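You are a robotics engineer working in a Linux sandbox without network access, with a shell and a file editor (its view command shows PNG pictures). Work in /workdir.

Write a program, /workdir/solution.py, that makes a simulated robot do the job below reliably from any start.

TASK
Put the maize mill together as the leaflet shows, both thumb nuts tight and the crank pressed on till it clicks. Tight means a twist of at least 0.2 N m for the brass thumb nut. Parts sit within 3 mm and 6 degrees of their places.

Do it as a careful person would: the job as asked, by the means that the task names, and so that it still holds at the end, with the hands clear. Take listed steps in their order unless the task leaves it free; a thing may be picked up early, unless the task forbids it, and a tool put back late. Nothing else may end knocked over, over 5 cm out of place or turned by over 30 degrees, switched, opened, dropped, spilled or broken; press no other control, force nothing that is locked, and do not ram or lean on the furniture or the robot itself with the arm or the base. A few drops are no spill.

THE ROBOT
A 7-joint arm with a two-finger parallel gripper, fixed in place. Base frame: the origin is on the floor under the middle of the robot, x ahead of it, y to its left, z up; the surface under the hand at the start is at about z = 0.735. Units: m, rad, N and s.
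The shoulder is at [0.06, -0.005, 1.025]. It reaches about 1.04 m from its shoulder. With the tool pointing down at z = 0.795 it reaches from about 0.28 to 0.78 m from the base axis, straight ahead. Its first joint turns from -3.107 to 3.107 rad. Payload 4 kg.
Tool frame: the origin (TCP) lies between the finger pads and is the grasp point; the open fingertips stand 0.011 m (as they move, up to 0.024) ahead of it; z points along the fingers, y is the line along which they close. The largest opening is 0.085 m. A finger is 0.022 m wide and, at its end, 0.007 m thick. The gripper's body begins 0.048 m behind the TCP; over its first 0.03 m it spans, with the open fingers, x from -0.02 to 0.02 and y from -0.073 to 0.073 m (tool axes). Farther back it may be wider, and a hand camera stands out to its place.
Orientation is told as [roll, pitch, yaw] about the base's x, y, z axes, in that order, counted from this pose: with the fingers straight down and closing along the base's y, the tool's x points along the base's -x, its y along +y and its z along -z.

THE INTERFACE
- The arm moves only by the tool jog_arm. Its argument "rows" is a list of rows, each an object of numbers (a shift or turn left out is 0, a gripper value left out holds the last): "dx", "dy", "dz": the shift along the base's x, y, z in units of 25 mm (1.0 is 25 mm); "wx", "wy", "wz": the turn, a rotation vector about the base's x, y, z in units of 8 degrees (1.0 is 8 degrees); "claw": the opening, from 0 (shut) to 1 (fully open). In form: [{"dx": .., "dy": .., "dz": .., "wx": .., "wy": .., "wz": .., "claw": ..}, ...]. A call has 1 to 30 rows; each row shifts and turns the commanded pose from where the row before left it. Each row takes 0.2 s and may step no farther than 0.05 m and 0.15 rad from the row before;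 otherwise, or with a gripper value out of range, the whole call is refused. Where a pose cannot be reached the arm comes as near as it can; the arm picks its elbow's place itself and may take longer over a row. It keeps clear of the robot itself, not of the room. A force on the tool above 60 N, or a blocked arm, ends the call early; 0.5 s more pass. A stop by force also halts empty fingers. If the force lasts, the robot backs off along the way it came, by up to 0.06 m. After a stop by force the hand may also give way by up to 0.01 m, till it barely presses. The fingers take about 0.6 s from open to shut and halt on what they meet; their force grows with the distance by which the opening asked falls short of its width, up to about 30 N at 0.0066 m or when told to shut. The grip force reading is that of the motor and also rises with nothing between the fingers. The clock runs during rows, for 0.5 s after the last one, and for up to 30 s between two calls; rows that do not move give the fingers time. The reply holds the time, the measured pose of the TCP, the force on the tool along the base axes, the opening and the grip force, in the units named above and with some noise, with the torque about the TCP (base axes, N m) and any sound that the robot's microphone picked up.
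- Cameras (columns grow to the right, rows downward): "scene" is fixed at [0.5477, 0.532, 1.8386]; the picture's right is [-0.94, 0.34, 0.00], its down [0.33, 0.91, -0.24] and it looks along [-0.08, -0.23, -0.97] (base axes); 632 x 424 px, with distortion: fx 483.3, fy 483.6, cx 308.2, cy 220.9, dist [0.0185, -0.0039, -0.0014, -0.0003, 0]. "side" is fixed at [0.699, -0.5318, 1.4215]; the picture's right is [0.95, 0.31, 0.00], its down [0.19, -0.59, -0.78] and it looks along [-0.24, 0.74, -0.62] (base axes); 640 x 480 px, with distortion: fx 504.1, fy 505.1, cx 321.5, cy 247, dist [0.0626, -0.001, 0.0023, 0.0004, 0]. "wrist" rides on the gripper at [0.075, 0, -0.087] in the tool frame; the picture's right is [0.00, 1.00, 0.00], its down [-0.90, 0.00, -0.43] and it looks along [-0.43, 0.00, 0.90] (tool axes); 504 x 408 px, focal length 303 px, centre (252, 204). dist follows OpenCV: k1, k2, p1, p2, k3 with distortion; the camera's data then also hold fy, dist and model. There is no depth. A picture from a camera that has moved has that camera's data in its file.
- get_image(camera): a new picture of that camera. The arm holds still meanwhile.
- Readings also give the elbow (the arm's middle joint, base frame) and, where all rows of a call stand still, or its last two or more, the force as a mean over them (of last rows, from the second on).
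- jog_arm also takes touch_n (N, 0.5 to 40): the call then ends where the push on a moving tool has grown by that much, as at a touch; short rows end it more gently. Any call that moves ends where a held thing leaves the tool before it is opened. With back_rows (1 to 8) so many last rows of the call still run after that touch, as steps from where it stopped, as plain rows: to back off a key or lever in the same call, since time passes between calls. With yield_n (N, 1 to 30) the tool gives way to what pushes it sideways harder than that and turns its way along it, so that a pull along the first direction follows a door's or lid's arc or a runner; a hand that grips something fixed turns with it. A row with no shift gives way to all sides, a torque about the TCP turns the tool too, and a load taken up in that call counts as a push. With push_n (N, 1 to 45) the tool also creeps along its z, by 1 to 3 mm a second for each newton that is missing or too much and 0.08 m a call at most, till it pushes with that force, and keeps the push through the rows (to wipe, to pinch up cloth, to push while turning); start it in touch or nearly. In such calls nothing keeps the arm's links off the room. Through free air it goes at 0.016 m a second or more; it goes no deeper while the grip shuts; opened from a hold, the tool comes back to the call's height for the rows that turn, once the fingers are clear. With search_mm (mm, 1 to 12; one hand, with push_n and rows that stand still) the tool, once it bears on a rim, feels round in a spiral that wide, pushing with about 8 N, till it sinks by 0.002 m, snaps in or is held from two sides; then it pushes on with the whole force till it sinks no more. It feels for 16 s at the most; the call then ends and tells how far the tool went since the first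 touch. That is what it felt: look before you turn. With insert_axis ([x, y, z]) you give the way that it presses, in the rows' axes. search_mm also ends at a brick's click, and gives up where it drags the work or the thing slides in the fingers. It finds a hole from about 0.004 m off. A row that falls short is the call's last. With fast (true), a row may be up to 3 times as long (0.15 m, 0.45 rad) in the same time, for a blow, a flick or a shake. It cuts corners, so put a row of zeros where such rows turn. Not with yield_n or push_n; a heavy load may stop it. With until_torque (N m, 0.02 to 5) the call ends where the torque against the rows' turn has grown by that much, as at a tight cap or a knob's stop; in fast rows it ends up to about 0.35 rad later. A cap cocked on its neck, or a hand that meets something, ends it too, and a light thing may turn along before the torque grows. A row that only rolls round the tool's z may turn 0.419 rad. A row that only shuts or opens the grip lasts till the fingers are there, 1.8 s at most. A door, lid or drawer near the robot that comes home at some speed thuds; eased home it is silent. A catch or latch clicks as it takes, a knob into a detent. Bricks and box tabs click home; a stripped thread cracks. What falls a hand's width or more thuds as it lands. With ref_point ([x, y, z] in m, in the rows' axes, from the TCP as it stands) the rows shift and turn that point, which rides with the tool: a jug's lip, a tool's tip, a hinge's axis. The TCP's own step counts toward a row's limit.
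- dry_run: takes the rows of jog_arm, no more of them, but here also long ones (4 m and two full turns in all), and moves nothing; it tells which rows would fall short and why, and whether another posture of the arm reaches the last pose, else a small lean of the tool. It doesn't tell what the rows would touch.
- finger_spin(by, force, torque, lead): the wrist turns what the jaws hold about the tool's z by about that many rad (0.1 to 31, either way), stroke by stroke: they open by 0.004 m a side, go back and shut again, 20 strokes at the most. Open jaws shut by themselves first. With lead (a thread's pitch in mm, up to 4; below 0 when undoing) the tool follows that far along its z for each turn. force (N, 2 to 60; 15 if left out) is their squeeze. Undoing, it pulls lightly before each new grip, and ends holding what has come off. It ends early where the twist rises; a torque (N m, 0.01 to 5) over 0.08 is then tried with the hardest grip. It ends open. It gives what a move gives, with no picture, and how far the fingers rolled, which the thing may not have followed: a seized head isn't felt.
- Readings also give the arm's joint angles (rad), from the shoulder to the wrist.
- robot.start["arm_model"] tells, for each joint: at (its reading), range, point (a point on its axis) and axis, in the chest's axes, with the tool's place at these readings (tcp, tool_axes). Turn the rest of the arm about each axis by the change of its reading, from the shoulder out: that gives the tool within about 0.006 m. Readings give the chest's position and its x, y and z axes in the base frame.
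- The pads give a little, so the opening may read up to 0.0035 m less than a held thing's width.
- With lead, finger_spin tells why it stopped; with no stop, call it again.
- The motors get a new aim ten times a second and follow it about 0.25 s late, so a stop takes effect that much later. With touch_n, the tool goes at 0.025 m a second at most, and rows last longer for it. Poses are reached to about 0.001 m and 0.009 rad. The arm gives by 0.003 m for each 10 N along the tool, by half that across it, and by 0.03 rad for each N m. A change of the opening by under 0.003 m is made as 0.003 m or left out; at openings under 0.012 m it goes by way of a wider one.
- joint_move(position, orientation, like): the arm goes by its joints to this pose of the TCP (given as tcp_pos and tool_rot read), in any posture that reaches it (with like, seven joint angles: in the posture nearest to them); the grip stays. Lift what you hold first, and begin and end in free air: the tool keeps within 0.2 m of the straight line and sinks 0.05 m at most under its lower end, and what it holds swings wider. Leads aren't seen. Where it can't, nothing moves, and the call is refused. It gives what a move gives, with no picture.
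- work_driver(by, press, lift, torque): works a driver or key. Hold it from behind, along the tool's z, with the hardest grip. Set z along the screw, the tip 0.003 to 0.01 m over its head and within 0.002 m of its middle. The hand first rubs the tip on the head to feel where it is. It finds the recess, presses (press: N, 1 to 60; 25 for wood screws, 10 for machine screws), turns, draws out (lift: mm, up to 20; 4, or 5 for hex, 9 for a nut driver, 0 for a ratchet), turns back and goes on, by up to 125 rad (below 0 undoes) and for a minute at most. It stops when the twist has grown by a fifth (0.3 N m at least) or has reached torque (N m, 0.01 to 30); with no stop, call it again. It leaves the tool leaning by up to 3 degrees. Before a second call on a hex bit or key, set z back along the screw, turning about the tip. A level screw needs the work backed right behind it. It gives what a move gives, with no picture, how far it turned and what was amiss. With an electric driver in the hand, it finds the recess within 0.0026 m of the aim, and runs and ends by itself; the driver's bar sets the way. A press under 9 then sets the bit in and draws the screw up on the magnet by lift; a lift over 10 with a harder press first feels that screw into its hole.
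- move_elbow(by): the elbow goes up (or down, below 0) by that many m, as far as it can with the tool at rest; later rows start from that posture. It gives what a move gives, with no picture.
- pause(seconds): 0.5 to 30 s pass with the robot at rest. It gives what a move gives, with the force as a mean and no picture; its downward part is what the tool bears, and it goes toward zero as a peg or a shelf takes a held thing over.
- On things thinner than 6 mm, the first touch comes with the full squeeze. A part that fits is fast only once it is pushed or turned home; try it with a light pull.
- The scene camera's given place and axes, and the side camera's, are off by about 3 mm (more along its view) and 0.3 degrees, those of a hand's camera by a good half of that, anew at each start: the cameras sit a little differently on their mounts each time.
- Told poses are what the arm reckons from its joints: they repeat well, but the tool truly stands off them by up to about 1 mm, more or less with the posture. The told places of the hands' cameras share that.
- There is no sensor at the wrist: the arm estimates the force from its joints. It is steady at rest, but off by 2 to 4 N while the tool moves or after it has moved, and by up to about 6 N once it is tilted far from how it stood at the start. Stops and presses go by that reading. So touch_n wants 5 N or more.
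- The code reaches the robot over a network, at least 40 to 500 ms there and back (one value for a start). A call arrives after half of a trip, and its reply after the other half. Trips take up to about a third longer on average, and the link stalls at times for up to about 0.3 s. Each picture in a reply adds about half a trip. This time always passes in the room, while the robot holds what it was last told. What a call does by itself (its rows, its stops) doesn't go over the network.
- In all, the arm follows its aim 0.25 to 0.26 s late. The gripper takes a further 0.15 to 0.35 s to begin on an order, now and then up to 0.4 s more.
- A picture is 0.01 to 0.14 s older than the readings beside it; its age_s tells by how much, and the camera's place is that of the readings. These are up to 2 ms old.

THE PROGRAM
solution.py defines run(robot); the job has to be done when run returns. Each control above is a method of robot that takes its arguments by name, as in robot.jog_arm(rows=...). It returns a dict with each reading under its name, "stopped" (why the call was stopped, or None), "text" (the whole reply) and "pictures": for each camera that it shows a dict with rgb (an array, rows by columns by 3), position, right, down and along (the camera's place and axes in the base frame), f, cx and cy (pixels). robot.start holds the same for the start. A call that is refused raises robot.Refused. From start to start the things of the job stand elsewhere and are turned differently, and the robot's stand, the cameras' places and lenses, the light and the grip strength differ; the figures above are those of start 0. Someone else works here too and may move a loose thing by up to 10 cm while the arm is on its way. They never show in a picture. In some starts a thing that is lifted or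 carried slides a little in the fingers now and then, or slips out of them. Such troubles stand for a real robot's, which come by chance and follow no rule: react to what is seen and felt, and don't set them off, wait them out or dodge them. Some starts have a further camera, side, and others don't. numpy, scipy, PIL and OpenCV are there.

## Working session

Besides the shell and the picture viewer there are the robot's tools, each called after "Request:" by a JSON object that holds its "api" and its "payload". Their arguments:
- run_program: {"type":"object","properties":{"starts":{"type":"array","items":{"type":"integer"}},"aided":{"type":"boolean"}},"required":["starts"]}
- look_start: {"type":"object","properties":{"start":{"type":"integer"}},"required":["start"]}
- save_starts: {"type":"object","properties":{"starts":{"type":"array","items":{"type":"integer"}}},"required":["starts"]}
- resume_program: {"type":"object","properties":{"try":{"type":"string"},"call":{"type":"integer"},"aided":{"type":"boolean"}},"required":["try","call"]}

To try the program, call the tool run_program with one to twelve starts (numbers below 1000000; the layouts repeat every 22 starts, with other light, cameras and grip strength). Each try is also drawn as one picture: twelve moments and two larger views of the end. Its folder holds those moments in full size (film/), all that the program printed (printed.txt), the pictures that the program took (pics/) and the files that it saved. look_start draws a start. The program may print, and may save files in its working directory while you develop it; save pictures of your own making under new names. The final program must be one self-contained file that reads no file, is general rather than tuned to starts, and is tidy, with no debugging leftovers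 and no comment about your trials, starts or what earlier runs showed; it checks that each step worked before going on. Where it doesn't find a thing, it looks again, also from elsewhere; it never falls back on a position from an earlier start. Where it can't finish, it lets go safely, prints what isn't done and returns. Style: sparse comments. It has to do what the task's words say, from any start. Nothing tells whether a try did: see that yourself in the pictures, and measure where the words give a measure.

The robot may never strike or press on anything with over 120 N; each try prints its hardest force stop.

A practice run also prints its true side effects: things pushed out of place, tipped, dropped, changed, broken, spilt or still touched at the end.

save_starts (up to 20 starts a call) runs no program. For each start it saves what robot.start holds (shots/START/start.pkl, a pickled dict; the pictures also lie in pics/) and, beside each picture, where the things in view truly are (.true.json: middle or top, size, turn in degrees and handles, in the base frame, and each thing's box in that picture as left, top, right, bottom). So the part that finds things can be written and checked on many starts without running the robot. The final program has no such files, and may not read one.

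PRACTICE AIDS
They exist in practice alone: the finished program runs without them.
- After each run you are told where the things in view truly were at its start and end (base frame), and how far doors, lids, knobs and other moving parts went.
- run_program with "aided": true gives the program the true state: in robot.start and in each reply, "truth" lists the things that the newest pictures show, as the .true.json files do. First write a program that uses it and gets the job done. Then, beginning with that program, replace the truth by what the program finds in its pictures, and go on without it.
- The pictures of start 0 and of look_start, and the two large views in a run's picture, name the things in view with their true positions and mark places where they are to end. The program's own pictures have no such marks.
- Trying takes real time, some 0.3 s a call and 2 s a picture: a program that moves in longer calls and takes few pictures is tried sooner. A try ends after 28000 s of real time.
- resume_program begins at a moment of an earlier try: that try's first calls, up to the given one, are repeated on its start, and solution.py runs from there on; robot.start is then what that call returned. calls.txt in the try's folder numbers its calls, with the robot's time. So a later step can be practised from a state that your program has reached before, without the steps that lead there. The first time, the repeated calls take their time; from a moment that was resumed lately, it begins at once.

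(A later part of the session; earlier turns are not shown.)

```bash
cd /workdir; cat src/60_job*
```

```text
# ---------------------------------------------------------------- the job

NUT_TORQUE, PITCH = 0.3, 1.25  # N m, mm
CRANK_TOP, CRANK_PUSHES = 0.0177, (20, 27, 35, 42)
FIRM = [0.3, 0.3, 0.3, 0.2, 0.15, 0.5]  # how far a held part strays unless it slides: mm and degrees
# What each part slides into or onto, and how closely it has to follow that rather than the mill's axis.
GUIDES = {RING: (CHAMBER, 0.4), SPINDLE: (CHAMBER, 1), CONE: (SPINDLE, 1), HOPPER: (RING, 0.4), CRANK: (SPINDLE, 1)}
# Rows of pictures over the board: the row's y, the tool's lean and twist, each picture's x.
SURVEYS = [[(-0.035, 0, -90, np.linspace(-0.36, 0.36, 5)), (0.04, 25, -90, np.linspace(0.36, -0.36, 5))],
           [(-0.13, -10, 90, np.linspace(-0.45, 0.45, 6)), (0.03, 0, 90, np.linspace(0.4, -0.4, 4))]]


def apart(shape, T, U):
    """How far the shape's points lie apart at most between two poses."""
    return np.linalg.norm(put(T, shape.skin) - put(U, shape.skin), axis=1).max()


class Job:
    def __init__(self, robot):
        self.robot, self.arm = robot, Arm(robot)
        self.world = self.lens = None
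        self.load = self.grip = self.hold = None  # the thing in the fingers, its grip, its pose in the tool's frame
        self.todo, self.sightings, self.searches = list(ORDER), [], 0

    # -- moving

    def body(self):
        points = [block.skin(0.015) for block in hand_blocks(self.arm.gap)]
        return np.vstack(points + [put(self.hold, self.load.kind.shape.skin)] if self.load else points)

    def holds(self):
        return bool(self.load) and -min(6 * MM, 0.6 * self.grip.width) < self.arm.gap - self.grip.width < 8 * MM

    def feel(self):
        if self.load and not self.holds():
            raise Trouble(f'the {self.load.kind.name} slipped out of the fingers')

    def go(self, path, step, **how):
        """A move in free air."""
        arrived = self.arm.jog(path, step, **how)
        self.feel()
        if not arrived:
            raise Trouble('the arm was stopped on its way')

    def travel(self, T):
        """Goes over what is in the way, to the lowest clear pose above T."""
        arm = self.arm
        path = self.world.route(arm.aim, arm.q[6], T, self.body(), self.world.heights(self.load))
        rise = path[0][2, 3] - arm.aim[2, 3]
        if rise > 2 * MM:
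            self.go([arm.reach.drawn_in(shifted(arm.aim, z * Z)) for z in np.linspace(0, rise, int(rise / 0.015) + 2)[1:]], 0.03)
        ways = unit(np.diff([U[:3, 3] for U in path], axis=0))
        for i in np.nonzero((ways[1:] * ways[:-1]).sum(1) < 0.7)[0][::-1]:
            path.insert(i + 1, path[i + 1])
        self.go(path, 0.03, rest=1)

    def descend(self, T):
        """Comes down from where travel ends."""
        arm = self.arm
        drop = arm.aim[2, 3] - T[2, 3]
        self.go([arm.reach.drawn_in(shifted(T, z * Z)) for z in np.linspace(drop, 0, int(abs(drop) / 0.015) + 2)[1:]],
                0.02, touch_n=8)

    def let_go(self):
        arm = self.arm
        if self.load:
            self.load.T, self.load = arm.at @ self.hold, None
        arm.open(max(self.grip.opening, arm.gap))
        arm.jog([backed(arm.aim)], 0.008)
        self.grip = None

    def stand_clear(self):
        """Rises over what is near, and opens an empty hand."""
        self.travel(self.arm.aim)
        if not self.load:
            self.arm.open(FULL_GAP)

    # -- looking

    def loaded(self, views):
        return [v.holding(self.load.kind.shape, self.hold) for v in views] if self.load else views

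    def sweep(self, board, rows):
        arm, views = self.arm, []
        for v, lean, twist, stations in rows:
            for u in stations:
                T = board @ pose([u, v, 0.255], turn(lean * DEG * X) @ turn(twist * DEG * Z) @ DOWN)
                if self.world:
                    self.travel(T)
                else:
                    arm.jog(arm.reach.between(arm.aim, arm.q[6], arm.reach.drawn_in(T))[1:], 0.05, rest=1)
                views.append(arm.look())
        return self.loaded(views)

    def begin(self):
        arm = self.arm
        scene = View(self.robot.start['pictures']['scene'])
        arm.open(FULL_GAP)
        views = arm.calibrate(self.sweep(find_board([scene]), SURVEYS[0]))
        board = fit(BOARD, find_board(views + [scene]), views, [10, 10, 2, 0.1, 0.1, 2], reaches=(8, 5, 3, 2, 1.3, 1)).T
        self.world, self.lens = World(arm.reach, board, find_leaflet(views + [scene], board)), views[0]
        self.survey(views)

    def survey(self, views=()):
        """Looks the table over, from further places too if anything is missing or in doubt."""
        views = views or self.sweep(self.world.board, SURVEYS[0])
        self.take_stock(views, 0.55)
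        if self.world.missing():
            aside = min(self.searches, 1) * 0.04 * level(2.4 * self.searches)
            self.searches += 1
            self.take_stock(views + self.sweep(shifted(self.world.board, aside), SURVEYS[1]), 0.4)

    def still_there(self, thing, views):
        return fit(thing.kind.shape, thing.T, views, [2, 2, 1, 2, 2, 2], self.world.shapes(thing, self.load), (3, 1.5))

    def take_stock(self, views, least):
        """Forgets the things that are no longer seen where they were, and looks for what is missing."""
        world = self.world
        holders = [t for t in world.things if t.kind is HOLDER]
        if SPINDLE in world.missing():
            world.things += [Thing(SPINDLE, t.T) for t in holders]
        for thing in [t for t in world.things if not t.fitted and t.kind is not HOLDER and t is not self.load]:
            keep('stock', thing, self.still_there(thing, views), views, world.shapes(thing))  #D
            if self.still_there(thing, views).score > 0.5:
                continue
            if thing.kind is FOOT:
                for _, T in find_parts(views, [FOOT], world.board, world.leaflet, [], 0.4):
                    world.update(thing, T)
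            else:
                world.things.remove(thing)
        wanted = [STAND if kind is SPINDLE and not holders else kind for kind in world.missing()]
        known = [(t.kind, t.T) for t in world.things if t is not self.load]
        for kind, T in find_parts(views, wanted, world.board, world.leaflet, known, least):
            T = by_lugs(T, views) if kind is RING else T
            world.things += [Thing(k, T) for k in ((SPINDLE, HOLDER) if kind is STAND else (kind,))]

    def look_round(self, T, target, back):
        """Pictures of the target from either side of a tool pose, if possible in its attitude."""
        world, body, heights = self.world, self.body(), self.world.heights(self.load)
        plumb = pose(target, swing(T[:3, 2], -Z) @ T[:3, :3])
        views = []
        for U, more in ((T, 0), (plumb, 0.03), (world.reach.facing(target), 0.05)):
            for y in (-0.045, 0.045):
                spot = world.cleared(U @ pose([0, y, -back - more]), body, heights)
                lens = self.lens.from_camera(spot @ MOUNT, spot)
                if len(views) < 2 and lens.within(lens.project(target), 30) and world.reach.strain(spot) < np.inf:
                    self.travel(spot)
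                    views.append(self.arm.look())
        return views

    def measure(self, thing, views, wide):
        """Refines where a loose thing is."""
        world = self.world
        found = locate(thing.kind, thing.T, views, world.board, world.shapes(thing), wide)
        keep('measure', thing, found, views, world.shapes(thing))  #D
        scores = [s for s in found.scores if not np.isnan(s)]
        if not scores or np.mean(scores) < 0.42 - thing.kind.faint or scores[-1] < 0.3:
            world.things.remove(thing)
            raise Trouble(f'the {thing.kind.name} is not where it was')
        world.update(thing, by_lugs(found.T, views) if wide and thing.kind is RING else found.T)

    def glance(self, views):
        """Checks that the things in these views are still where they were."""
        for thing in [t for t in self.world.things if t.loose or t.kind is FOOT]:
            found = self.still_there(thing, views)
            if found.count > 80 and found.score < 0.25:
                raise Trouble(f'the {thing.kind.name} has moved')

    def weigh_hold(self, views):
        """Fits the load to these views as it was held, and as it may have slid."""
        shape, before = self.load.kind.shape, self.hold
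        views = [v.in_tool_frame() for v in views]
        tcp, down = put(inv(before), 0 * X), unit(-self.arm.at[2, :3] * [1, 0, 1])
        starts = [inv(self.grip.T)] + [turned(shifted(before, down * d * MM), turn(Y * a * DEG), 0 * X)
                                       for d in np.arange(-6, 25, 3) for a in (-8, 0, 8)]
        frame = np.c_[np.cross(Y, down), Y, down]
        still = fit(shape, before, views, FIRM, about=tcp)
        slid = max((fit(shape, before, views, [1, 0.4, 8, 0.5, 5, 1], (), (5, 3, 2, 1.3, 1), tcp, frame, U)
                    for U in starts), key=lambda f: f.score - 2 * apart(shape, f.T, before))
        keep('still', Thing(self.load.kind, before), still, views, [])  #D
        keep(' slid', Thing(self.load.kind, before), slid, views, [])  #D
        return still, slid

    def measure_hold(self, views, in_free_air=True):
        """Refines how the load sits in the fingers; tells whether it has slid."""
        arm, shape, before = self.arm, self.load.kind.shape, self.hold
        still, slid = self.weigh_hold(views[-1:])
        if in_free_air and slid.score > still.score + 0.08:
            # Edges behind the load can pass for a slide, but they shift when the hand does.
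            here = arm.aim
            self.go([arm.reach.drawn_in(shifted(here, 0.02 * Z))], 0.01)
            views = [*views, arm.look()]
            arm.jog([here], 0.005, touch_n=8)
            still, slid = self.weigh_hold(views[-2:])
            note('SECOND LOOK', self.load.kind.name, np.array(still.scores), np.array(slid.scores))  #D
        if still.count > 40 and max(still.score, slid.score) < 0.28:
            raise Trouble(f'the {self.load.kind.name} is not seen in the fingers')
        moved = slid.score > still.score + 0.06 and min(np.subtract(slid.scores, still.scores)) > 0.03
        views = [v.in_tool_frame() for v in views]
        if moved:
            scores = [fit(shape, T, views, [0] * 6, reaches=(1,)).scores for T in (before, slid.T)]
            views = [v for v, old, new in zip(views, *scores) if new >= old]
            note('SLID', self.load.kind.name, len(views), self.arm.gap / MM)  #D
        found = fit(shape, slid.T if moved else before, views, FIRM, about=put(inv(before), 0 * X))
        keep('hold', Thing(self.load.kind, before), found, views, [])  #D
        self.hold = found.T
        return moved

    def measure_foot(self, views):
        """Refines where the foot is. Unless it has clearly moved, its sightings are evened out."""
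        world, foot, views = self.world, self.world.one(FOOT), self.loaded(views)
        self.sightings = [p for p in self.sightings if norm(p - foot.T[:3, 3]) < 4 * MM]
        usual = pose(np.median(self.sightings or [foot.T[:3, 3]], axis=0), upright(foot.T)[:3, :3])
        near, far = (fit(FOOT.shape, usual, views, [2, 2, 0.4, 0.05, 0.05, 1], world.shapes(foot, self.load), reaches,
                         about=0 * X) for reaches in ((1.3, 1), (4, 3, 2, 1.3, 1)))
        if far.score > max(near.score + 0.12, 0.4) and far.count > 400:
            self.sightings = []
        found = near if len(self.sightings) > 2 else far
        keep('mill', foot, found, views, world.shapes(foot, self.load))  #D
        if found.score > 0.4:
            self.sightings.append(found.T[:3, 3])
            world.update(foot, pose((found.T[:3, 3] + np.median(self.sightings, axis=0)) / 2, found.T[:3, :3]))
        elif found.count > 400:
            raise Trouble('the mill has moved')

    def measure_guide(self, guide, views):
        world, views = self.world, self.loaded(views)
        found = fit(guide.kind.shape, upright(guide.T), views, [1, 1, 0.5, 1, 1, 1], world.shapes(guide, self.load),
                    (4, 3, 2, 1.3, 1), about=0 * X)
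        keep('mill', guide, found, views, world.shapes(guide, self.load))  #D
        if found.score > 0.4:
            world.update(guide, found.T)

    def inspect(self, thing, side, least):
        """Looks for the part at and above its seat; tells whether it is seen and whether it sits well."""
        world, kind = self.world, thing.kind
        views = [self.arm.look()]
        self.stand_clear()
        views += self.look_round(self.arm.aim, put(world.seat(kind, side), kind.shape.middle), 0.02)
        world.things.remove(thing)
        self.measure_foot(views)
        seat = max((world.seat(kind, side) @ S for S in SPINS[::12]), key=lambda T: T[:3, 0] @ thing.T[:3, 0])
        shape = kind.shape.above(49) if kind is CONE else kind.shape
        fits = []
        for rise in np.arange(0, kind.mouth - kind.seat + 0.003, 0.005):
            if not fits or fits[0].score < 0.55:
                fits.append(fit(shape, shifted(seat, rise * Z), views, [2, 2, 3, 2, 2, 3], world.shapes(),
                                (4, 3, 2, 1.3, 1), about=0 * X))
        found = max(fits, key=lambda f: f.score + 0.08 * (f is fits[0]))
        keep('seat', Thing(kind, seat), found, views, world.shapes())  #D
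        off = inv(seat) @ found.T
        note('SEATED', kind.name, found.score, off[:3, 3] / MM, turn_of(off[:3, :3]) / DEG)  #D
        if found.score < least:
            return False, False
        play = 4 * MM if kind.on_rod else 2.4 * MM  # a rod holds a part closer than the eye can tell
        sits = norm(off[:2, 3]) < play and off[2, 3] < 2.5 * MM and norm(turn_of(off[:3, :3])) < 5 * DEG
        thing.T = shifted(found.T, -Z * off[2, 3] * sits)
        world.things.append(thing)
        return True, sits

    # -- handling

    def take(self, move):
        """Grips the thing, unless a close look shows that the move has to be planned anew."""
        arm, world, thing, grip = self.arm, self.world, move.thing, move.grip
        thing.T = move.source
        arm.open(FULL_GAP)
        views = self.look_round(thing.T @ grip.T, thing.middle, 0.07)
        self.measure(thing, views, True)
        self.glance(views)
        if (apart(thing.kind.shape, thing.T, move.source) > 5 * MM
                or world.access(thing.kind, thing.T, grip, 0.03, world.cloud(thing)) == np.inf):
            return False
        self.travel(backed(thing.T @ grip.T))
        arm.open(grip.opening)
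        self.descend(backed(thing.T @ grip.T))
        arm.settle(backed(thing.T @ grip.T), within=MM)
        self.measure(thing, views + [arm.look()], False)
        T, self.grip = thing.T @ grip.T, grip
        self.go([shifted(arm.aim, T[:3, 3] - arm.at[:3, 3])], 0.004, touch_n=7)
        arm.settle(pose(T[:3, 3], arm.at[:3, :3]))
        arm.open(0)
        note('gripped', thing.kind.name, arm.gap / MM, grip.width / MM, arm.reply['grasp_force'], arm.force)  #D
        if abs(arm.gap - grip.width) > min(4 * MM, 0.6 * grip.width):
            raise Trouble(f'the {thing.kind.name} is not in the fingers')
        off = inv(T) @ arm.at
        self.load, self.hold = thing, inv(grip.T @ pose(off[:3, 3] * [1, 0, 1], turn(turn_of(off[:3, :3]) * Y)))
        return True

    def lift(self):
        self.go([self.arm.reach.drawn_in(shifted(self.arm.aim, 0.02 * Z))], 0.004)
        self.measure_hold([self.arm.look()])

    def height(self):
        """Of the held part over the board."""
        return (self.arm.at @ self.hold)[2, 3] - self.world.one(FOOT).T[2, 3]

    def sink(self, to, step, touch):
        """Straight down until the held part is at a height; tells whether it got there untouched."""
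        arm = self.arm
        free = arm.jog([shifted(arm.aim, Z * (to - self.height()))], step, touch_n=touch)
        note('  sink', to / MM, free, self.height() / MM, arm.force, np.array(arm.reply['ft_torque']), arm.gap / MM)  #D
        return free

    def set_down(self, place):
        arm, thing = self.arm, self.load
        self.travel(shifted(place, 0.03 * Z) @ inv(self.hold))
        self.measure_hold([arm.look()])
        self.descend(shifted(place, 0.015 * Z) @ inv(self.hold))
        self.measure_hold([arm.look()])
        arm.settle(shifted(place, 0.006 * Z) @ inv(self.hold), within=MM)
        self.sink(place[2, 3] - BOARD_TOP - 0.006, MM, 5)
        self.let_go()
        thing.T = place

    def put_aside(self):
        """Sets the load on the board, gently even if it is not known how it sits in the fingers."""
        arm, world, thing = self.arm, self.world, self.load
        grip, cloud = Grip(inv(self.hold), self.grip.width, 0), world.cloud(thing)
        now = resting(thing.kind.shape, (arm.at @ self.hold)[:3, :3])
        places = world.roomy_places(thing, STANDING) + world.roomy_places(thing, LYING)
        costs = [world.access(thing.kind, P, grip, 0.02, cloud) + 5 * tilt(P) for P in places]
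        place = places[np.argmin(costs)] if min(costs, default=np.inf) < np.inf else shifted(now, world.roomy_spots(thing)[0])
        self.travel(shifted(place, 0.04 * Z) @ inv(self.hold))
        self.sink(place[2, 3] - BOARD_TOP - 0.01, 2 * MM, 5)
        self.let_go()
        thing.T = place

    def line_up(self, place):
        """Brings the held part just over what guides it to its place."""
        arm, world, kind = self.arm, self.world, self.load.kind
        foot, (guide, share) = world.one(FOOT), GUIDES.get(kind, (FOOT, 0))
        place = inv(foot.T) @ place

        def over(height):
            T, U = shifted(upright(foot.T @ place), (kind.mouth - kind.seat + height) * Z), world.one(guide).T
            return shifted(T, -share * U[:3, :2] @ put(inv(U), T[:3, 3])[:2]) @ inv(self.hold)

        views = self.look_round(over(0.02), (over(0) @ self.hold)[:3, 3], 0.01)
        self.measure_foot(views)
        self.travel(over(0.02))
        views.append(arm.look())
        self.measure_hold(views)
        self.descend(over(0.012))
        for _ in range(4):
            views.append(arm.look())
            slid = self.measure_hold(views[-2:])
            self.measure_foot(views)
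            if guide is not FOOT:
                self.measure_guide(world.one(guide), views)
            arm.settle(over(0.012 if slid else 0.004), self.hold[:3, 3])
            if not slid:
                return

    def lower(self):
        """Slides the held part down; tells whether it came to bear on its seat, or on the thread or catch above that."""
        arm, kind = self.arm, self.load.kind
        stop = kind.mouth - 0.007 if kind in (NUT, CRANK) else kind.seat
        entered = kind.mouth - (0.02 if kind.on_rod else 0.006)
        stretches = (max(entered, stop + 0.003), 1.2 * MM), (stop + 0.005, 4 * MM), (kind.seat - 0.008, MM)
        arm.clicked = False
        for _ in range(3):
            missed = all(self.height() < to + MM or self.sink(to, step, 7) for to, step in stretches)
            self.feel()
            if missed:
                return False
            if self.height() > stop + 2.5 * MM:
                self.measure_hold([arm.look()], in_free_air=False)
            if self.height() < stop + 2.5 * MM:
                return True
            arm.call('jog_arm', rows=[{}] * 5, push_n=10, search_mm=4, insert_axis=[0, 0, -1])
            note('  searched', self.height() / MM)  #D
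        return False

    def insert(self, place):
        for _ in range(3):
            self.line_up(place)
            if self.lower():
                return
            note('MISSED', self.load.kind.name)  #D
        raise Trouble(f'the {self.load.kind.name} does not go to its place')

    def tighten(self):
        for _ in range(6):
            if 'torque' in self.arm.call('finger_spin', by=31, force=15, torque=NUT_TORQUE, lead=PITCH):
                return
        raise Trouble('the nut does not come tight')

    def press_home(self, crank):
        """Presses on the crank's hub with shut fingers, harder and harder, until it clicks."""
        arm = self.arm
        self.travel(arm.aim)
        arm.open(0)
        T = pose(put(crank.T, CRANK_TOP * Z) + (tip_reach(0) + 0.008) * Z, upright(arm.aim @ pose(R=DOWN))[:3, :3] @ DOWN)
        self.travel(T)
        self.descend(T)
        arm.settle(T, within=MM)
        arm.jog([shifted(arm.aim, -0.016 * Z)], MM, touch_n=6)
        for force in CRANK_PUSHES:
            if not arm.clicked:
                arm.call('jog_arm', rows=[{}] * 6, push_n=force)
                note('  pressed', force, arm.at[2, 3] / MM, arm.clicked)  #D
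        arm.jog([shifted(arm.aim, 0.03 * Z)], 3 * MM)
        if not arm.clicked:
            raise Trouble('the crank does not click')

    # -- the steps

    def choose(self, kind, side):
        world = self.world
        begun = world.over_seat(kind, side, 0.01)
        things = [begun] if begun else [t for t in world.things if t.kind is kind and t.loose]
        if not things:
            raise Trouble(f'no {kind.name} is to be seen')
        move = world.next_move(things, world.seat(kind, side))
        if not move:
            for thing in things:
                self.measure(thing, self.look_round(world.reach.facing(thing.middle), thing.middle, 0.1), True)
            raise Trouble(f'the {kind.name} cannot be gripped')
        note('PLAN', move.thing.kind.name, side, move.final, move.cost, 'lean', 180 - tilt(move.source @ move.grip.T) / DEG, 'from', move.thing.middle, tilt(move.thing.T) / DEG, 'to', move.place[:3, 3], tilt(move.place) / DEG)  #D
        return move

    def attempt(self, kind, side):
        """One go at bringing a part of this kind to its seat, or nearer to that."""
        thing = self.world.over_seat(kind, side, 0.01)
        if not (thing and kind is CRANK):
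            move = self.choose(kind, side)
            if not self.take(move):
                return
            if kind is NUT and move.thing is thing and move.final:
                self.lower()
            else:
                self.lift()
                if not move.final:
                    return self.set_down(move.place)
                self.insert(move.place)
            thing = move.thing
            if kind is NUT:
                self.tighten()
            self.let_go()
        if kind is CRANK:
            self.press_home(thing)
        elif not self.inspect(thing, side, 0.35)[1]:
            raise Trouble(f'the {kind.name} does not sit at its place')
        thing.fitted = True

    def recover(self, kind, side):
        """Finds out how things stand after a step that went wrong, and frees the hand."""
        if self.grip and not self.holds():
            self.let_go()
        thing = FOOT not in self.world.missing() and not self.load and self.world.over_seat(kind, side, 0.03)
        if thing:
            seen, sits = self.inspect(thing, side, 0.46)
            thing.fitted = sits and kind not in (NUT, CRANK)
            if seen:
                return
        self.stand_clear()
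        self.survey()
        if self.load:
            self.put_aside()

    def fit_part(self, kind, side):
        fitted, troubles, shaken = sum(t.fitted for t in self.world.things), 0, False
        for _ in range(48):
            try:
                if shaken:
                    self.recover(kind, side)
                else:
                    self.attempt(kind, side)
                shaken = False
            except (Trouble, self.robot.Refused) as trouble:
                note('TROUBLE', trouble)  #D
                troubles, shaken = troubles + 1, True
                if troubles > 9:
                    raise
            if sum(t.fitted for t in self.world.things) > fitted:
                return
        raise Trouble(f'the {kind.name} could not be got hold of')

    def work(self):
        if not resumed(self):  #D
            self.begin()
        while self.todo:
            if skip(self): continue  #D
            self.fit_part(*self.todo[0])
            self.todo.pop(0)

    def withdraw(self):
        """Leaves the hand empty and clear of everything."""
        try:
            if self.holds():
                self.put_aside()
        finally:
            if self.grip:
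                self.let_go()
        if self.world:
            self.travel(shifted(self.arm.aim, 0.05 * Z))


def run(robot):
    job = Job(robot)
    for stage in (job.work, job.withdraw):
        try:
            stage()
        except (Trouble, robot.Refused) as trouble:
            note('GIVEN UP', trouble)  #D
            print('Stopped:', trouble)
    if job.todo:
        print('Not fitted:', ', '.join(kind.name for kind, _ in job.todo))
```

```bash
cd /workdir; cat src/50_plan*; cat src/25_kinds*
```

```text
# ---------------------------------------------------------------- room to move

BACK_OFF, MOST_LEAN = 0.03, 63
STANDING, LYING, OVERTURNED = range(3)
SPINS = [pose(R=turn(Z * a)) for a in np.arange(0, 360, 15) * DEG]


def hand_blocks(gap):
    h, tip = gap / MM / 2, tip_reach(gap) / MM
    wide = max(64, h + 32)
    return [b for s in (-1, 1) for b in (
        Block(-11, 11, s * h, s * (h + 8), tip - 38, tip), Block(-9, 9, s * (h + 7), s * (h + 14), tip - 38, tip - 6),
        Block(-18, 18, s * h, s * (h + 32), tip - 70, tip - 37))] + [
        Block(-20, 20, -wide, wide, -100, -48), Block(-38, 38, -40, 40, -130, -76), Block(-58, -35, -16, 16, -118, -78),
        Block(35, 98, -15, 15, -128, -76), Block(38, 86, -50, 50, -168, -128), Block(-48, 48, -48, 48, -360, -130)]


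def backed(T, by=BACK_OFF):
    return T @ pose(-Z * by)


class Thing:
    def __init__(self, kind, T):
        self.kind, self.T, self.fitted = kind, T, False

    @property
    def skin(self):
        return put(self.T, self.kind.shape.skin)

    @property
    def middle(self):
        return put(self.T, self.kind.shape.middle)

    @property
    def loose(self):
        return not self.fitted and self.kind not in (FOOT, HOLDER)

    def poses(self):
        """The poses in which it looks as it does."""
        spins = SPINS[:1] if self.kind.period else SPINS
        return [self.T @ flip @ spin for flip in [np.eye(4)] + [self.kind.flip] * self.kind.flips for spin in spins]

    def nearest(self, T):
        """Of the poses that look like T, the one nearest to its own."""
        if self.kind.flips and T[:3, 2] @ self.T[:3, 2] < 0:
            T = T @ self.kind.flip
        spin = heading(T[:3, :3].T @ self.T[:3, 0])
        return T @ pose(R=turn(Z * (spin - wrap(spin, self.kind.period) if self.kind.period else spin)))


class Move:
    """A thing, a grip, the thing's pose where it is taken and where it is let go, and their cost."""

    def __init__(self, thing, grip, source, place, cost):
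        self.thing, self.grip, self.source, self.place, self.cost = thing, grip, source, place, cost
        self.final = False


class World:
    """What stands where, and which ways are clear."""
    WALL = 0.32  # from the board's middle
    CELL, BESIDE, ABOVE = 0.005, 0.02, 0.015

    def __init__(self, reach, board, leaflet):
        self.reach, self.board, self.leaflet, self.things = reach, board, leaflet, []
        sheet = Block(-LEAFLET_WIDTH / 2 / MM - 15, LEAFLET_WIDTH / 2 / MM + 15, -15, -14, 0, LEAFLET_HEIGHT / MM + 10)
        rim = np.vstack([P for P, _ in BOARD.solids[0].edges(4 * MM)])
        self.fixed = np.vstack([put(leaflet, sheet.skin(0.012)), put(board, rim[rim[:, 2] > -MM / 10])])

    def one(self, kind):
        for thing in self.things:
            if thing.kind is kind:
                return thing
        raise Trouble(f'no {kind.name} is to be seen')

    def missing(self):
        kinds = [FOOT] + [kind for kind, _ in ORDER]
        for thing in self.things:
            if thing.kind in kinds:
                kinds.remove(thing.kind)
        return kinds

    def update(self, thing, T):
        """Gives the thing a new pose; what is fitted to the foot goes along with it."""
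        was, thing.T = thing.T, thing.nearest(T)
        for t in self.things:
            if thing.kind is FOOT and t.fitted:
                t.T = thing.T @ inv(was) @ t.T

    def seat(self, kind, side):
        return upright(self.one(FOOT).T) @ pose([side * ROD_X * MM, 0, kind.seat])

    def over_seat(self, kind, side, within):
        """The part of this kind that is at or above its seat, if there is one."""
        seat = self.seat(kind, side)
        return next((t for t in self.things if t.kind is kind and norm((t.T - seat)[:2, 3]) < within), None)

    def cloud(self, but=None):
        return np.vstack([self.fixed] + [t.skin for t in self.things if t is not but])

    def shapes(self, *but):
        return [(t.kind.shape, t.T) for t in self.things if t not in but]

    def past_wall(self, P):
        return put(inv(self.board), P)[..., 1] - self.WALL

    def crowding(self, poses, gap, cloud):
        """A cost that rises as the hand comes near things, and is infinite if it would touch one."""
        lo, hi = (np.array(v) for v in zip(*[(b.lo, b.hi) for b in hand_blocks(gap)]))
        corners = np.where(np.array(list(itertools.product((0, 1), repeat=3)))[:, None], lo, hi)
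        least = np.ones(len(lo))
        for T in poses:
            W = put(T, corners)
            least = np.minimum(least, np.minimum(W[..., 2] - floor_under(self.board, W), -self.past_wall(W)).min(0))
            Q = put(inv(T), cloud[((cloud > W.min((0, 1)) - 0.015) & (cloud < W.max((0, 1)) + 0.015)).all(1)])
            Q = Q[((Q > lo.min(0) - 0.015) & (Q < hi.max(0) + 0.015)).all(1), None]
            d = np.maximum(np.maximum(lo - Q, Q - hi), 0)
            least = np.minimum(least, np.sqrt((d * d).sum(2).min(0, initial=1)))
            if least.min() < MM:
                return np.inf
        return np.exp(-least / (6 * MM)).sum()

    def access(self, kind, P, grip, rise, cloud, limit=np.inf):
        """The cost of taking or leaving a part at P, which has to rise by so much to come free."""
        T, own = P @ grip.T, put(P, kind.shape.skin)
        lean = (np.pi - tilt(T)) / DEG
        if lean > MOST_LEAN:
            return np.inf
        cost = (lean / 40) ** 1.5 / 2 + sum(self.reach.strain(U) for U in (T, shifted(T, rise * Z), backed(T))) / 3
        way_out = [T, backed(T, BACK_OFF / 2)] + [shifted(backed(T), z * Z) for z in np.arange(0, 0.21, 0.02)]
        for poses, gap, points, weight in (
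                ([T], grip.width + 5 * MM, own, 0), (way_out, grip.opening, np.vstack([cloud, own]), 1),
                ([shifted(T, z * Z) for z in np.arange(0, rise + 0.01, 0.015)], grip.width, cloud, 0.5)):
            crowding = self.crowding(poses, gap, points) if cost < limit else np.inf
            if crowding == np.inf:
                return np.inf
            cost += weight * crowding
        return cost

    def plan(self, thing, grips, places, rise):
        """The cheapest move that brings the thing to one of the places, if there is any."""
        cloud, sources, best, least = self.cloud(thing), thing.poses(), None, np.inf

        def cheapest(grip, poses, rise, limit):
            found, poses = None, [P for P in poses if np.pi - tilt(P @ grip.T) < MOST_LEAN * DEG]
            for P in sorted(poses, key=lambda P: self.reach.strain(P @ grip.T)) if limit > 0 else ():
                cost = self.access(thing.kind, P, grip, rise, cloud, limit)
                if cost < limit:
                    limit, found = cost, P
            return limit, found

        for grip in sorted(grips, key=lambda g: g.cost) if places else ():
            taking, source = cheapest(grip, sources, 0.03, least - grip.cost - 1)
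            if source is not None:
                leaving, place = cheapest(grip, places, rise, least - grip.cost - taking)
                if place is not None:
                    least = grip.cost + taking + leaving
                    best = Move(thing, grip, source, place, least)
        return best

    def roomy_spots(self, thing):
        """The points on the board with the most room round them."""
        cloud = self.cloud(thing)
        spots = put(self.board, [(u, v, 0) for u in np.arange(-0.36, 0.37, 0.02) for v in np.arange(-0.13, 0.1, 0.02)])
        spots[:, 2] = BOARD_TOP
        low, tall = (cKDTree(cloud[cloud[:, 2] > BOARD_TOP + z, :2]).query(spots[:, :2])[0] for z in (0.003, 0.1))
        merit = (np.minimum(np.minimum(low, tall - 0.05), thing.kind.shape.radius + 0.05)
                 - 0.25 * np.abs(np.hypot(*(spots - self.reach.shoulder).T[:2]) - 0.5))
        best = []
        for _ in range(3):
            best.append(spots[merit.argmax()])
            merit[np.linalg.norm(spots - best[-1], axis=1) < 0.08] = -1
        return best

    def roomy_places(self, thing, rest):
        """Where it can stand, lie with its top towards the robot, or stay upside down."""
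        kind, cloud, places = thing.kind, self.cloud(thing), []
        if kind is SPINDLE and rest == STANDING:
            return [self.one(HOLDER).T @ S for S in SPINS]
        for spot in self.roomy_spots(thing):
            inward = heading(self.reach.shoulder - spot)
            turns = {STANDING: [S[:3, :3] for S in SPINS[::2]],
                     LYING: [turn(Z * (inward + (a + 90 * np.sign(angle)) * DEG)) @ turn(angle * DEG * X) @ S[:3, :3]
                             for a in (-45, 0, 45) for angle in kind.lying for S in SPINS[:1 if kind.period else None:6]],
                     OVERTURNED: [(S @ kind.flip)[:3, :3] for S in SPINS[::2] if kind.overturns and thing.T[2, 2] < -0.5]}
            places += [shifted(resting(kind.shape, R), spot) for R in turns[rest]]
        near = cKDTree(cloud[cloud[:, 2] > BOARD_TOP + 0.003, :2])
        return [P for P in places if off_board(self.board, put(P, kind.shape.skin)).max() < 0
                and near.query(put(P, kind.shape.skin)[:, :2])[0].min() > 0.015]

    def shift(self, thing, rest):
        return self.plan(thing, [*thing.kind.grips, *thing.kind.spare], self.roomy_places(thing, rest), 0.02)

    def moves(self, thing, seat, detours=(STANDING, LYING, OVERTURNED)):
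        """The moves that bring the thing to its seat: directly, or by way of roomier places, ever nearer to standing."""
        kind, was = thing.kind, thing.T
        move = self.plan(thing, kind.grips, [seat @ S for S in SPINS[::12 if kind.period else 1]],
                         kind.mouth - kind.seat + 0.012)
        if move:
            move.final = True
            return [move]
        for n, rest in enumerate(detours):
            move = self.shift(thing, rest)
            if move:
                thing.T = move.place
                further = self.moves(thing, seat, detours[:n])
                thing.T = was
                if further:
                    return [move, *further]
        return []

    def next_move(self, things, seat):
        """For the handiest of these things, or for a loose one that is in its way."""
        ways = [way for way in (self.moves(thing, seat) for thing in things) if way]
        if ways:
            return min(ways, key=lambda way: sum(move.cost for move in way))[0]
        for thing in things:
            bare = copy.copy(self)
            bare.things = [t for t in self.things if t is thing or not t.loose]
            way = bare.moves(thing, seat)
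            ends = [(way[0].source, way[0].grip), (way[-1].place, way[-1].grip)] if way else []
            for other in [t for t in self.things if t not in bare.things]:
                if any(self.access(thing.kind, P, grip, 0.03, other.skin) == np.inf for P, grip in ends):
                    move = self.shift(other, STANDING) or self.shift(other, LYING)
                    if move:
                        return move
        return None

    def heights(self, but=None):
        """A function that gives the lowest safe height over points."""
        def cell(P):
            return tuple(np.clip((P[:, :2] + 1.2) / self.CELL, 0, 479).astype(int).T)

        cloud, top = self.cloud(but), np.full((480, 480), BOARD_TOP, np.float32)
        np.maximum.at(top, cell(cloud), cloud[:, 2])
        top = cv2.dilate(top, cv2.getStructuringElement(cv2.MORPH_ELLIPSE, (2 * round(self.BESIDE / self.CELL) + 1,) * 2))
        return lambda P: top[cell(P)] + self.ABOVE

    def cleared(self, T, body, heights):
        """The pose, raised and drawn in until the body (points in the tool's frame) is well clear."""
        for _ in range(4):
            T = shifted(T, -self.board[:3, 1] * max(self.past_wall(put(T, body)).max(), 0))
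            P = put(T, body)
            T = self.reach.drawn_in(shifted(T, Z * max((heights(P) - P[:, 2]).max(), 0)))
        return T

    def route(self, A, q7, B, body, heights):
        """From over A to over B, no higher than what lies between asks."""
        path = self.reach.between(A, q7, B)
        z = np.array([self.cleared(T, body, heights)[2, 3] for T in path])
        z = np.maximum(z, np.maximum(np.r_[z[1:], z[-1]], np.r_[z[0], z[:-1]]) - self.ABOVE / 2)
        z = np.minimum(np.maximum.accumulate(z), np.maximum.accumulate(z[::-1])[::-1])
        return [self.cleared(shifted(T, Z * (h - T[2, 3])), body, heights) for T, h in zip(path, z)]


# ---------------------------------------------------------------- the parts

TABLE, BOARD_TOP = 0.735, 0.744
ROD_X, ROD_TOP = 75, 197
BOARD = Shape([Block(-430, 430, -170, 170, -9, 0)], step=10)
BOARD_SIZE = np.ptp(BOARD.skin, axis=0)[:2]
LEAFLET_WIDTH, LEAFLET_HEIGHT, LEAFLET_LEAN = 0.42, 0.3, 30 * DEG


class Grip:
    """The tool's pose in a part's frame, the width between the pads there, and a cost."""

    def __init__(self, T, width, cost):
        self.T, self.width, self.cost = T, width, cost
        self.opening = max(width + 10 * MM, 20 * MM)

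    def spun(self, angle, about=0 * X):
        return Grip(turned(self.T, turn(Z * angle), about), self.width, self.cost)


def crossing(radius, z0, z1, x, at, lean, depth):
    """A grip on a round stretch, if it touches enough: the fingers cross its axis at a height and go on by depth.

    With a lean above 0 the camera is on the hand's lower side.
    """
    R = turn(-lean * DEG * Y) @ DOWN
    axis = np.outer(steps(z0, z1, 0.5) - at, R[2])
    touch = ((np.abs(axis[:, 0]) < 11) & (np.abs(axis[:, 2] - depth + 19) < 19)).sum() / 2
    p = np.array([x, 0, at]) * MM - R[:, 2] * (tip_reach(2 * radius * MM) - depth * MM)
    return [Grip(pose(p, R), 2 * radius * MM, 25 / touch)] if touch > 5 else []


def across(radius, z0, z1, lows, leans, depths=(12,), x=0):
    """Grips for a standing part, with the fingertips ending at a height in lows."""
    return [grip for low, lean, depth in itertools.product(lows, leans, depths) for grip in crossing(
        radius, z0, z1, x, low + depth * np.cos(lean * DEG) + 11 * abs(np.sin(lean * DEG)), lean, depth)]


def beside(radius, z0, z1, heights, past, leans, x=0):
    """Grips for a lying part, with the fingertips ending so far past its axis, or less far at a cost."""
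    return [Grip(grip.T, grip.width, grip.cost + 0.7 * (past - end))
            for at, lean, end in itertools.product(heights, leans, {past, 5}) for grip in crossing(
                radius, z0, z1, x, at, lean, (end - 11 * abs(np.cos(lean * DEG))) / abs(np.sin(lean * DEG)))]


def either_way(least, most):
    return sorted({side * lean for lean in range(least, most + 1, 15) for side in (-1, 1)})


def pinch(radius, height, flare, width, depth=17):
    """Grips on a flaring wall at its rim."""
    grips = []
    for flip, lean in itertools.product((0, np.pi), either_way(0, 30)):
        R = turn(-flare * DEG * X) @ DOWN @ turn(flip * Z) @ turn(lean * DEG * Y)
        p = np.array([0, radius, height]) * MM - R[:, 2] * (tip_reach(width * MM) - depth * MM)
        grips.append(Grip(pose(p, R), width * MM, 1 + abs(lean) / 10))
    return grips


def all_round(grips, x=0):
    return [g.spun(a, X * x * MM) for g in grips for a in np.arange(0, 360, 15) * DEG]


def arms(root, half_width, thickness):
    return [s for side in (-1, 1) for s in (
        Block(side * root, side * (ROD_X - 5.8), -half_width, half_width, 0, thickness),
        tube(5.5, 12.85, 0, thickness, side * ROD_X))]


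class Kind:
    """A sort of part.

    period: the turn about its axis after which it looks the same (0: it is round).
    seat, mouth: the heights over the board of its underside when in place, and when it first meets its guide.
    grips: to fit it with; spare: further ones, only to move it to a better place with.
    looks: its colour, and how much of it shows that colour (standing, then lying if that differs).
    lying, leaning: the tilts at which it lies on its side, and leans on the board's edge.
    flips: either end may be up. overturns: it can come to rest upside down, which is wrong.
    faint: how much less its outline scores, as it mirrors the wood.
    """

    def __init__(self, name, shape, period, seat=0, mouth=0, grips=(), spare=(), looks=None, lying=(), leaning=(),
                 flips=False, overturns=False, faint=0.0):
        self.name, self.shape, self.period, self.faint = name, shape, period, faint
        self.seat, self.mouth, self.on_rod = seat * MM, mouth * MM, mouth == ROD_TOP
        self.colour, *self.coloured = looks
        self.lying, self.leaning, self.flips, self.overturns = lying, leaning, flips, overturns
        self.flip = pose(Z * shape.skin[:, 2].max(), turn(X * np.pi))
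        self.grips, self.spare = grips, [*spare, *(Grip(self.flip @ g.T, g.width, g.cost) for g in spare if overturns)]


def pillar(name, height, seat, lows, leans):
    body = Lathe([(5.05, 0), (9.8, 0), (10.9, 0.7), (10.9, height - 0.7), (9.8, height), (5.05, height)])
    return Kind(name, Shape([body]), 0, seat, ROD_TOP, across(10.9, 0, height, lows, leans),
                across(10.9, 0, height, (height - 36, height - 22), either_way(0, 45))
                + beside(10.9, 0, height, (height / 2, height - 16), 8.4, either_way(30, 90)),
                looks=('pale', 0.1, 0.5), lying=(90,), flips=True)


FOOT = Kind('foot', Shape([Block(-99.6, 99.6, -54.6, 54.6, 0, 15.8), tube(35.3, 39, 15.7, 20.6)] + [
    Lathe([(0, 5), (4.6, 5), (4.6, 180.4), (3.9, 180.4), (3.9, 195.5), (3.1, ROD_TOP), (0, ROD_TOP)], x)
    for x in (-ROD_X, ROD_X)]), np.pi, looks=('green', 0.7))
CUP = Kind('cup', Shape([Lathe([(0, 0), (30.85, 0), (39.8, 48), (40.8, 48), (40.8, 51), (37.45, 51), (28.95, 4),
                                (0, 4)])]), 0, 16.5, 21, pinch(38.3, 51, 10.5, 5),
           pinch(38.3, 51, 10.5, 5, 10), looks=('pale', 0.5), lying=(78.3,), leaning=(15,))
SHORT = pillar('short pillar', 62.3, 16.5, (26, 34), (46, 52))
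CHAMBER = Kind('chamber', Shape(
    arms(26.5, 10.7, 9.6) + [Block(s * 7, s * 22, -3.1, 3.1, 0, 8.3) for s in (-1, 1)] + [
        Lathe([(21.1, 0), (29.95, 0), (29.95, 28), (25.7, 28), (25.7, 8.35), (21.1, 8.35)]), tube(5.3, 9.7, 0, 10.2)],
    [Block(-6.4, 6.4, s * 22, s * 32, 20, 40) for s in (-1, 1)]), np.pi, 79, ROD_TOP,
    all_round(across(30, 0, 28, (3,), either_way(0, 30))), all_round(across(30, 0, 28, (6, 13), either_way(0, 45))),
    looks=('green', 0.6), leaning=(12, -12))
LUGS = Shape([Block(-4.6, 4.6, s * 21, s * 29.3, 9.8, 17) for s in (-1, 1)], step=1)
RING = Kind('ring', Shape([Lathe([(16.7, 0), (23.5, 0), (23.5, 29.8), (19.45, 29.8)])] + LUGS.solids), np.pi, 89, 107,
            all_round(across(23.5, 0, 30, (20.5,), (0, -8, 8), (4,))),
            all_round(across(23.5, 0, 30, (3, 10), either_way(0, 45)) + beside(23.5, 0, 30, (15, 28), 10, either_way(45, 90))),
            looks=('dark', 0.5), lying=(90, -90), leaning=(15, -15), overturns=True)
SPINDLE = Kind('spindle', Shape([Lathe([(0, 0), (4.85, 0), (4.85, 10.3), (9.3, 10.3), (9.3, 13.8), (4.85, 13.8),
                                        (4.85, 136), (3.9, 138), (0, 138)])]), 0, 79, 89,
               across(5, 14, 138, (90,), either_way(0, 30)) + beside(5, 14, 138, (75,), 5, (35, 45, 55)),
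               beside(5, 14, 138, (65,), 5, either_way(45, 135)), looks=('pale', 0.05, 0.3), lying=(92,), faint=0.07)
HOLDER = Kind('holder', Shape([Block(-16, 16, -16, 16, 0, 10)]), np.pi / 2, looks=('dark', 0.1))
STAND = Kind('spindle in its holder', Shape(SPINDLE.shape.solids + HOLDER.shape.solids), np.pi / 2, looks=('dark', 0.05))
CONE = Kind('cone', Shape([Lathe([(5.3, 0), (14.95, 0), (11.1, 23.6), (9, 23.6), (9, 49.5), (5.3, 49.5)])]), 0, 93, 217,
            across(10.5, 25, 50, (28, 31), (35, 42, 48)),
            across(10.5, 25, 50, (26,), either_way(0, 45)) + beside(10.5, 25, 50, (33, 38), 7.5, either_way(30, 120)),
            looks=('dark', 0.5), lying=(97,))
HOPPER = Kind('hopper', Shape([Lathe([(25.1, 0), (28.8, 0), (28.8, 18.7), (52.1, 56.1), (51.9, 56.5), (49.2, 56.5),
                                      (25.1, 18.7)])]), 0, 107, 119, pinch(50.2, 56.5, 32.2, 5),
              looks=('pale', 0.3), lying=(67.4,), leaning=(10,))
LONG = pillar('long pillar', 82.3, 89, (46, 56), (*either_way(0, 30), 46))
BRIDGE = Kind('bridge', Shape(arms(6.4, 8.7, 9.9) + [tube(5.5, 13.6, 0, 22)]), np.pi, 171, 217,
              all_round(across(13.2, 0, 22, (3,), either_way(0, 30))),
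              all_round(across(13.2, 0, 22, (6, 12), either_way(0, 45)) + beside(13.2, 0, 22, (18, 23), 10, either_way(30, 105))),
              looks=('green', 0.6), lying=(90, -90))
NUT = Kind('nut', Shape([Lathe([(4.2, 0), (9, 0), (9, 2.7), (13.6, 2.7), (13.6, 14.1), (4.2, 14.1)])]), 0, 181, ROD_TOP,
           across(13.6, 2.7, 14, (2.5,), (0,)),
           across(13.6, 2.7, 14, (2.5, 5), either_way(0, 45), (2, 4, 8)) + beside(13.6, 2.7, 14, (8,), 10, either_way(45, 90)),
           looks=('brass', 0.4), lying=(90,), leaning=(25, 50), overturns=True)
KNOB_X = 81.8
CRANK = Kind('crank', Shape([
    Lathe([(5.8, 0), (12.6, 0), (12.6, 17.7), (0, 17.7), (0, 14), (5.8, 14)]), Block(8, 88.9, -6.2, 6.2, 0.2, 7.8),
    Lathe([(0, 7.8), (8.5, 7.8), (11.4, 13), (11.4, 37.6), (8, 41.8), (0, 41.8)], KNOB_X)], crease=0.03), 2 * np.pi, 203, 217,
    all_round(across(12.8, 0, 17.7, (2,), either_way(0, 15))),
    all_round(across(11.4, 13, 37.6, (12,), either_way(0, 45), x=KNOB_X)
              + beside(11.4, 13, 37.6, (22, 28), 8.9, either_way(30, 120), KNOB_X), KNOB_X)
    + all_round(across(12.8, 0, 17.7, (2,), either_way(30, 45)) + beside(12.8, 0, 17.7, (20,), 10, either_way(60, 105))),
    looks=('green', 0.4), lying=(90.5, -90.5))

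# The leaflet's order, each with the side of the mill that it goes to.
ORDER = [(CUP, 0), (SHORT, -1), (SHORT, 1), (CHAMBER, 0), (RING, 0), (SPINDLE, 0), (CONE, 0), (HOPPER, 0),
         (LONG, -1), (LONG, 1), (BRIDGE, 0), (NUT, -1), (NUT, 1), (CRANK, 0)]
```

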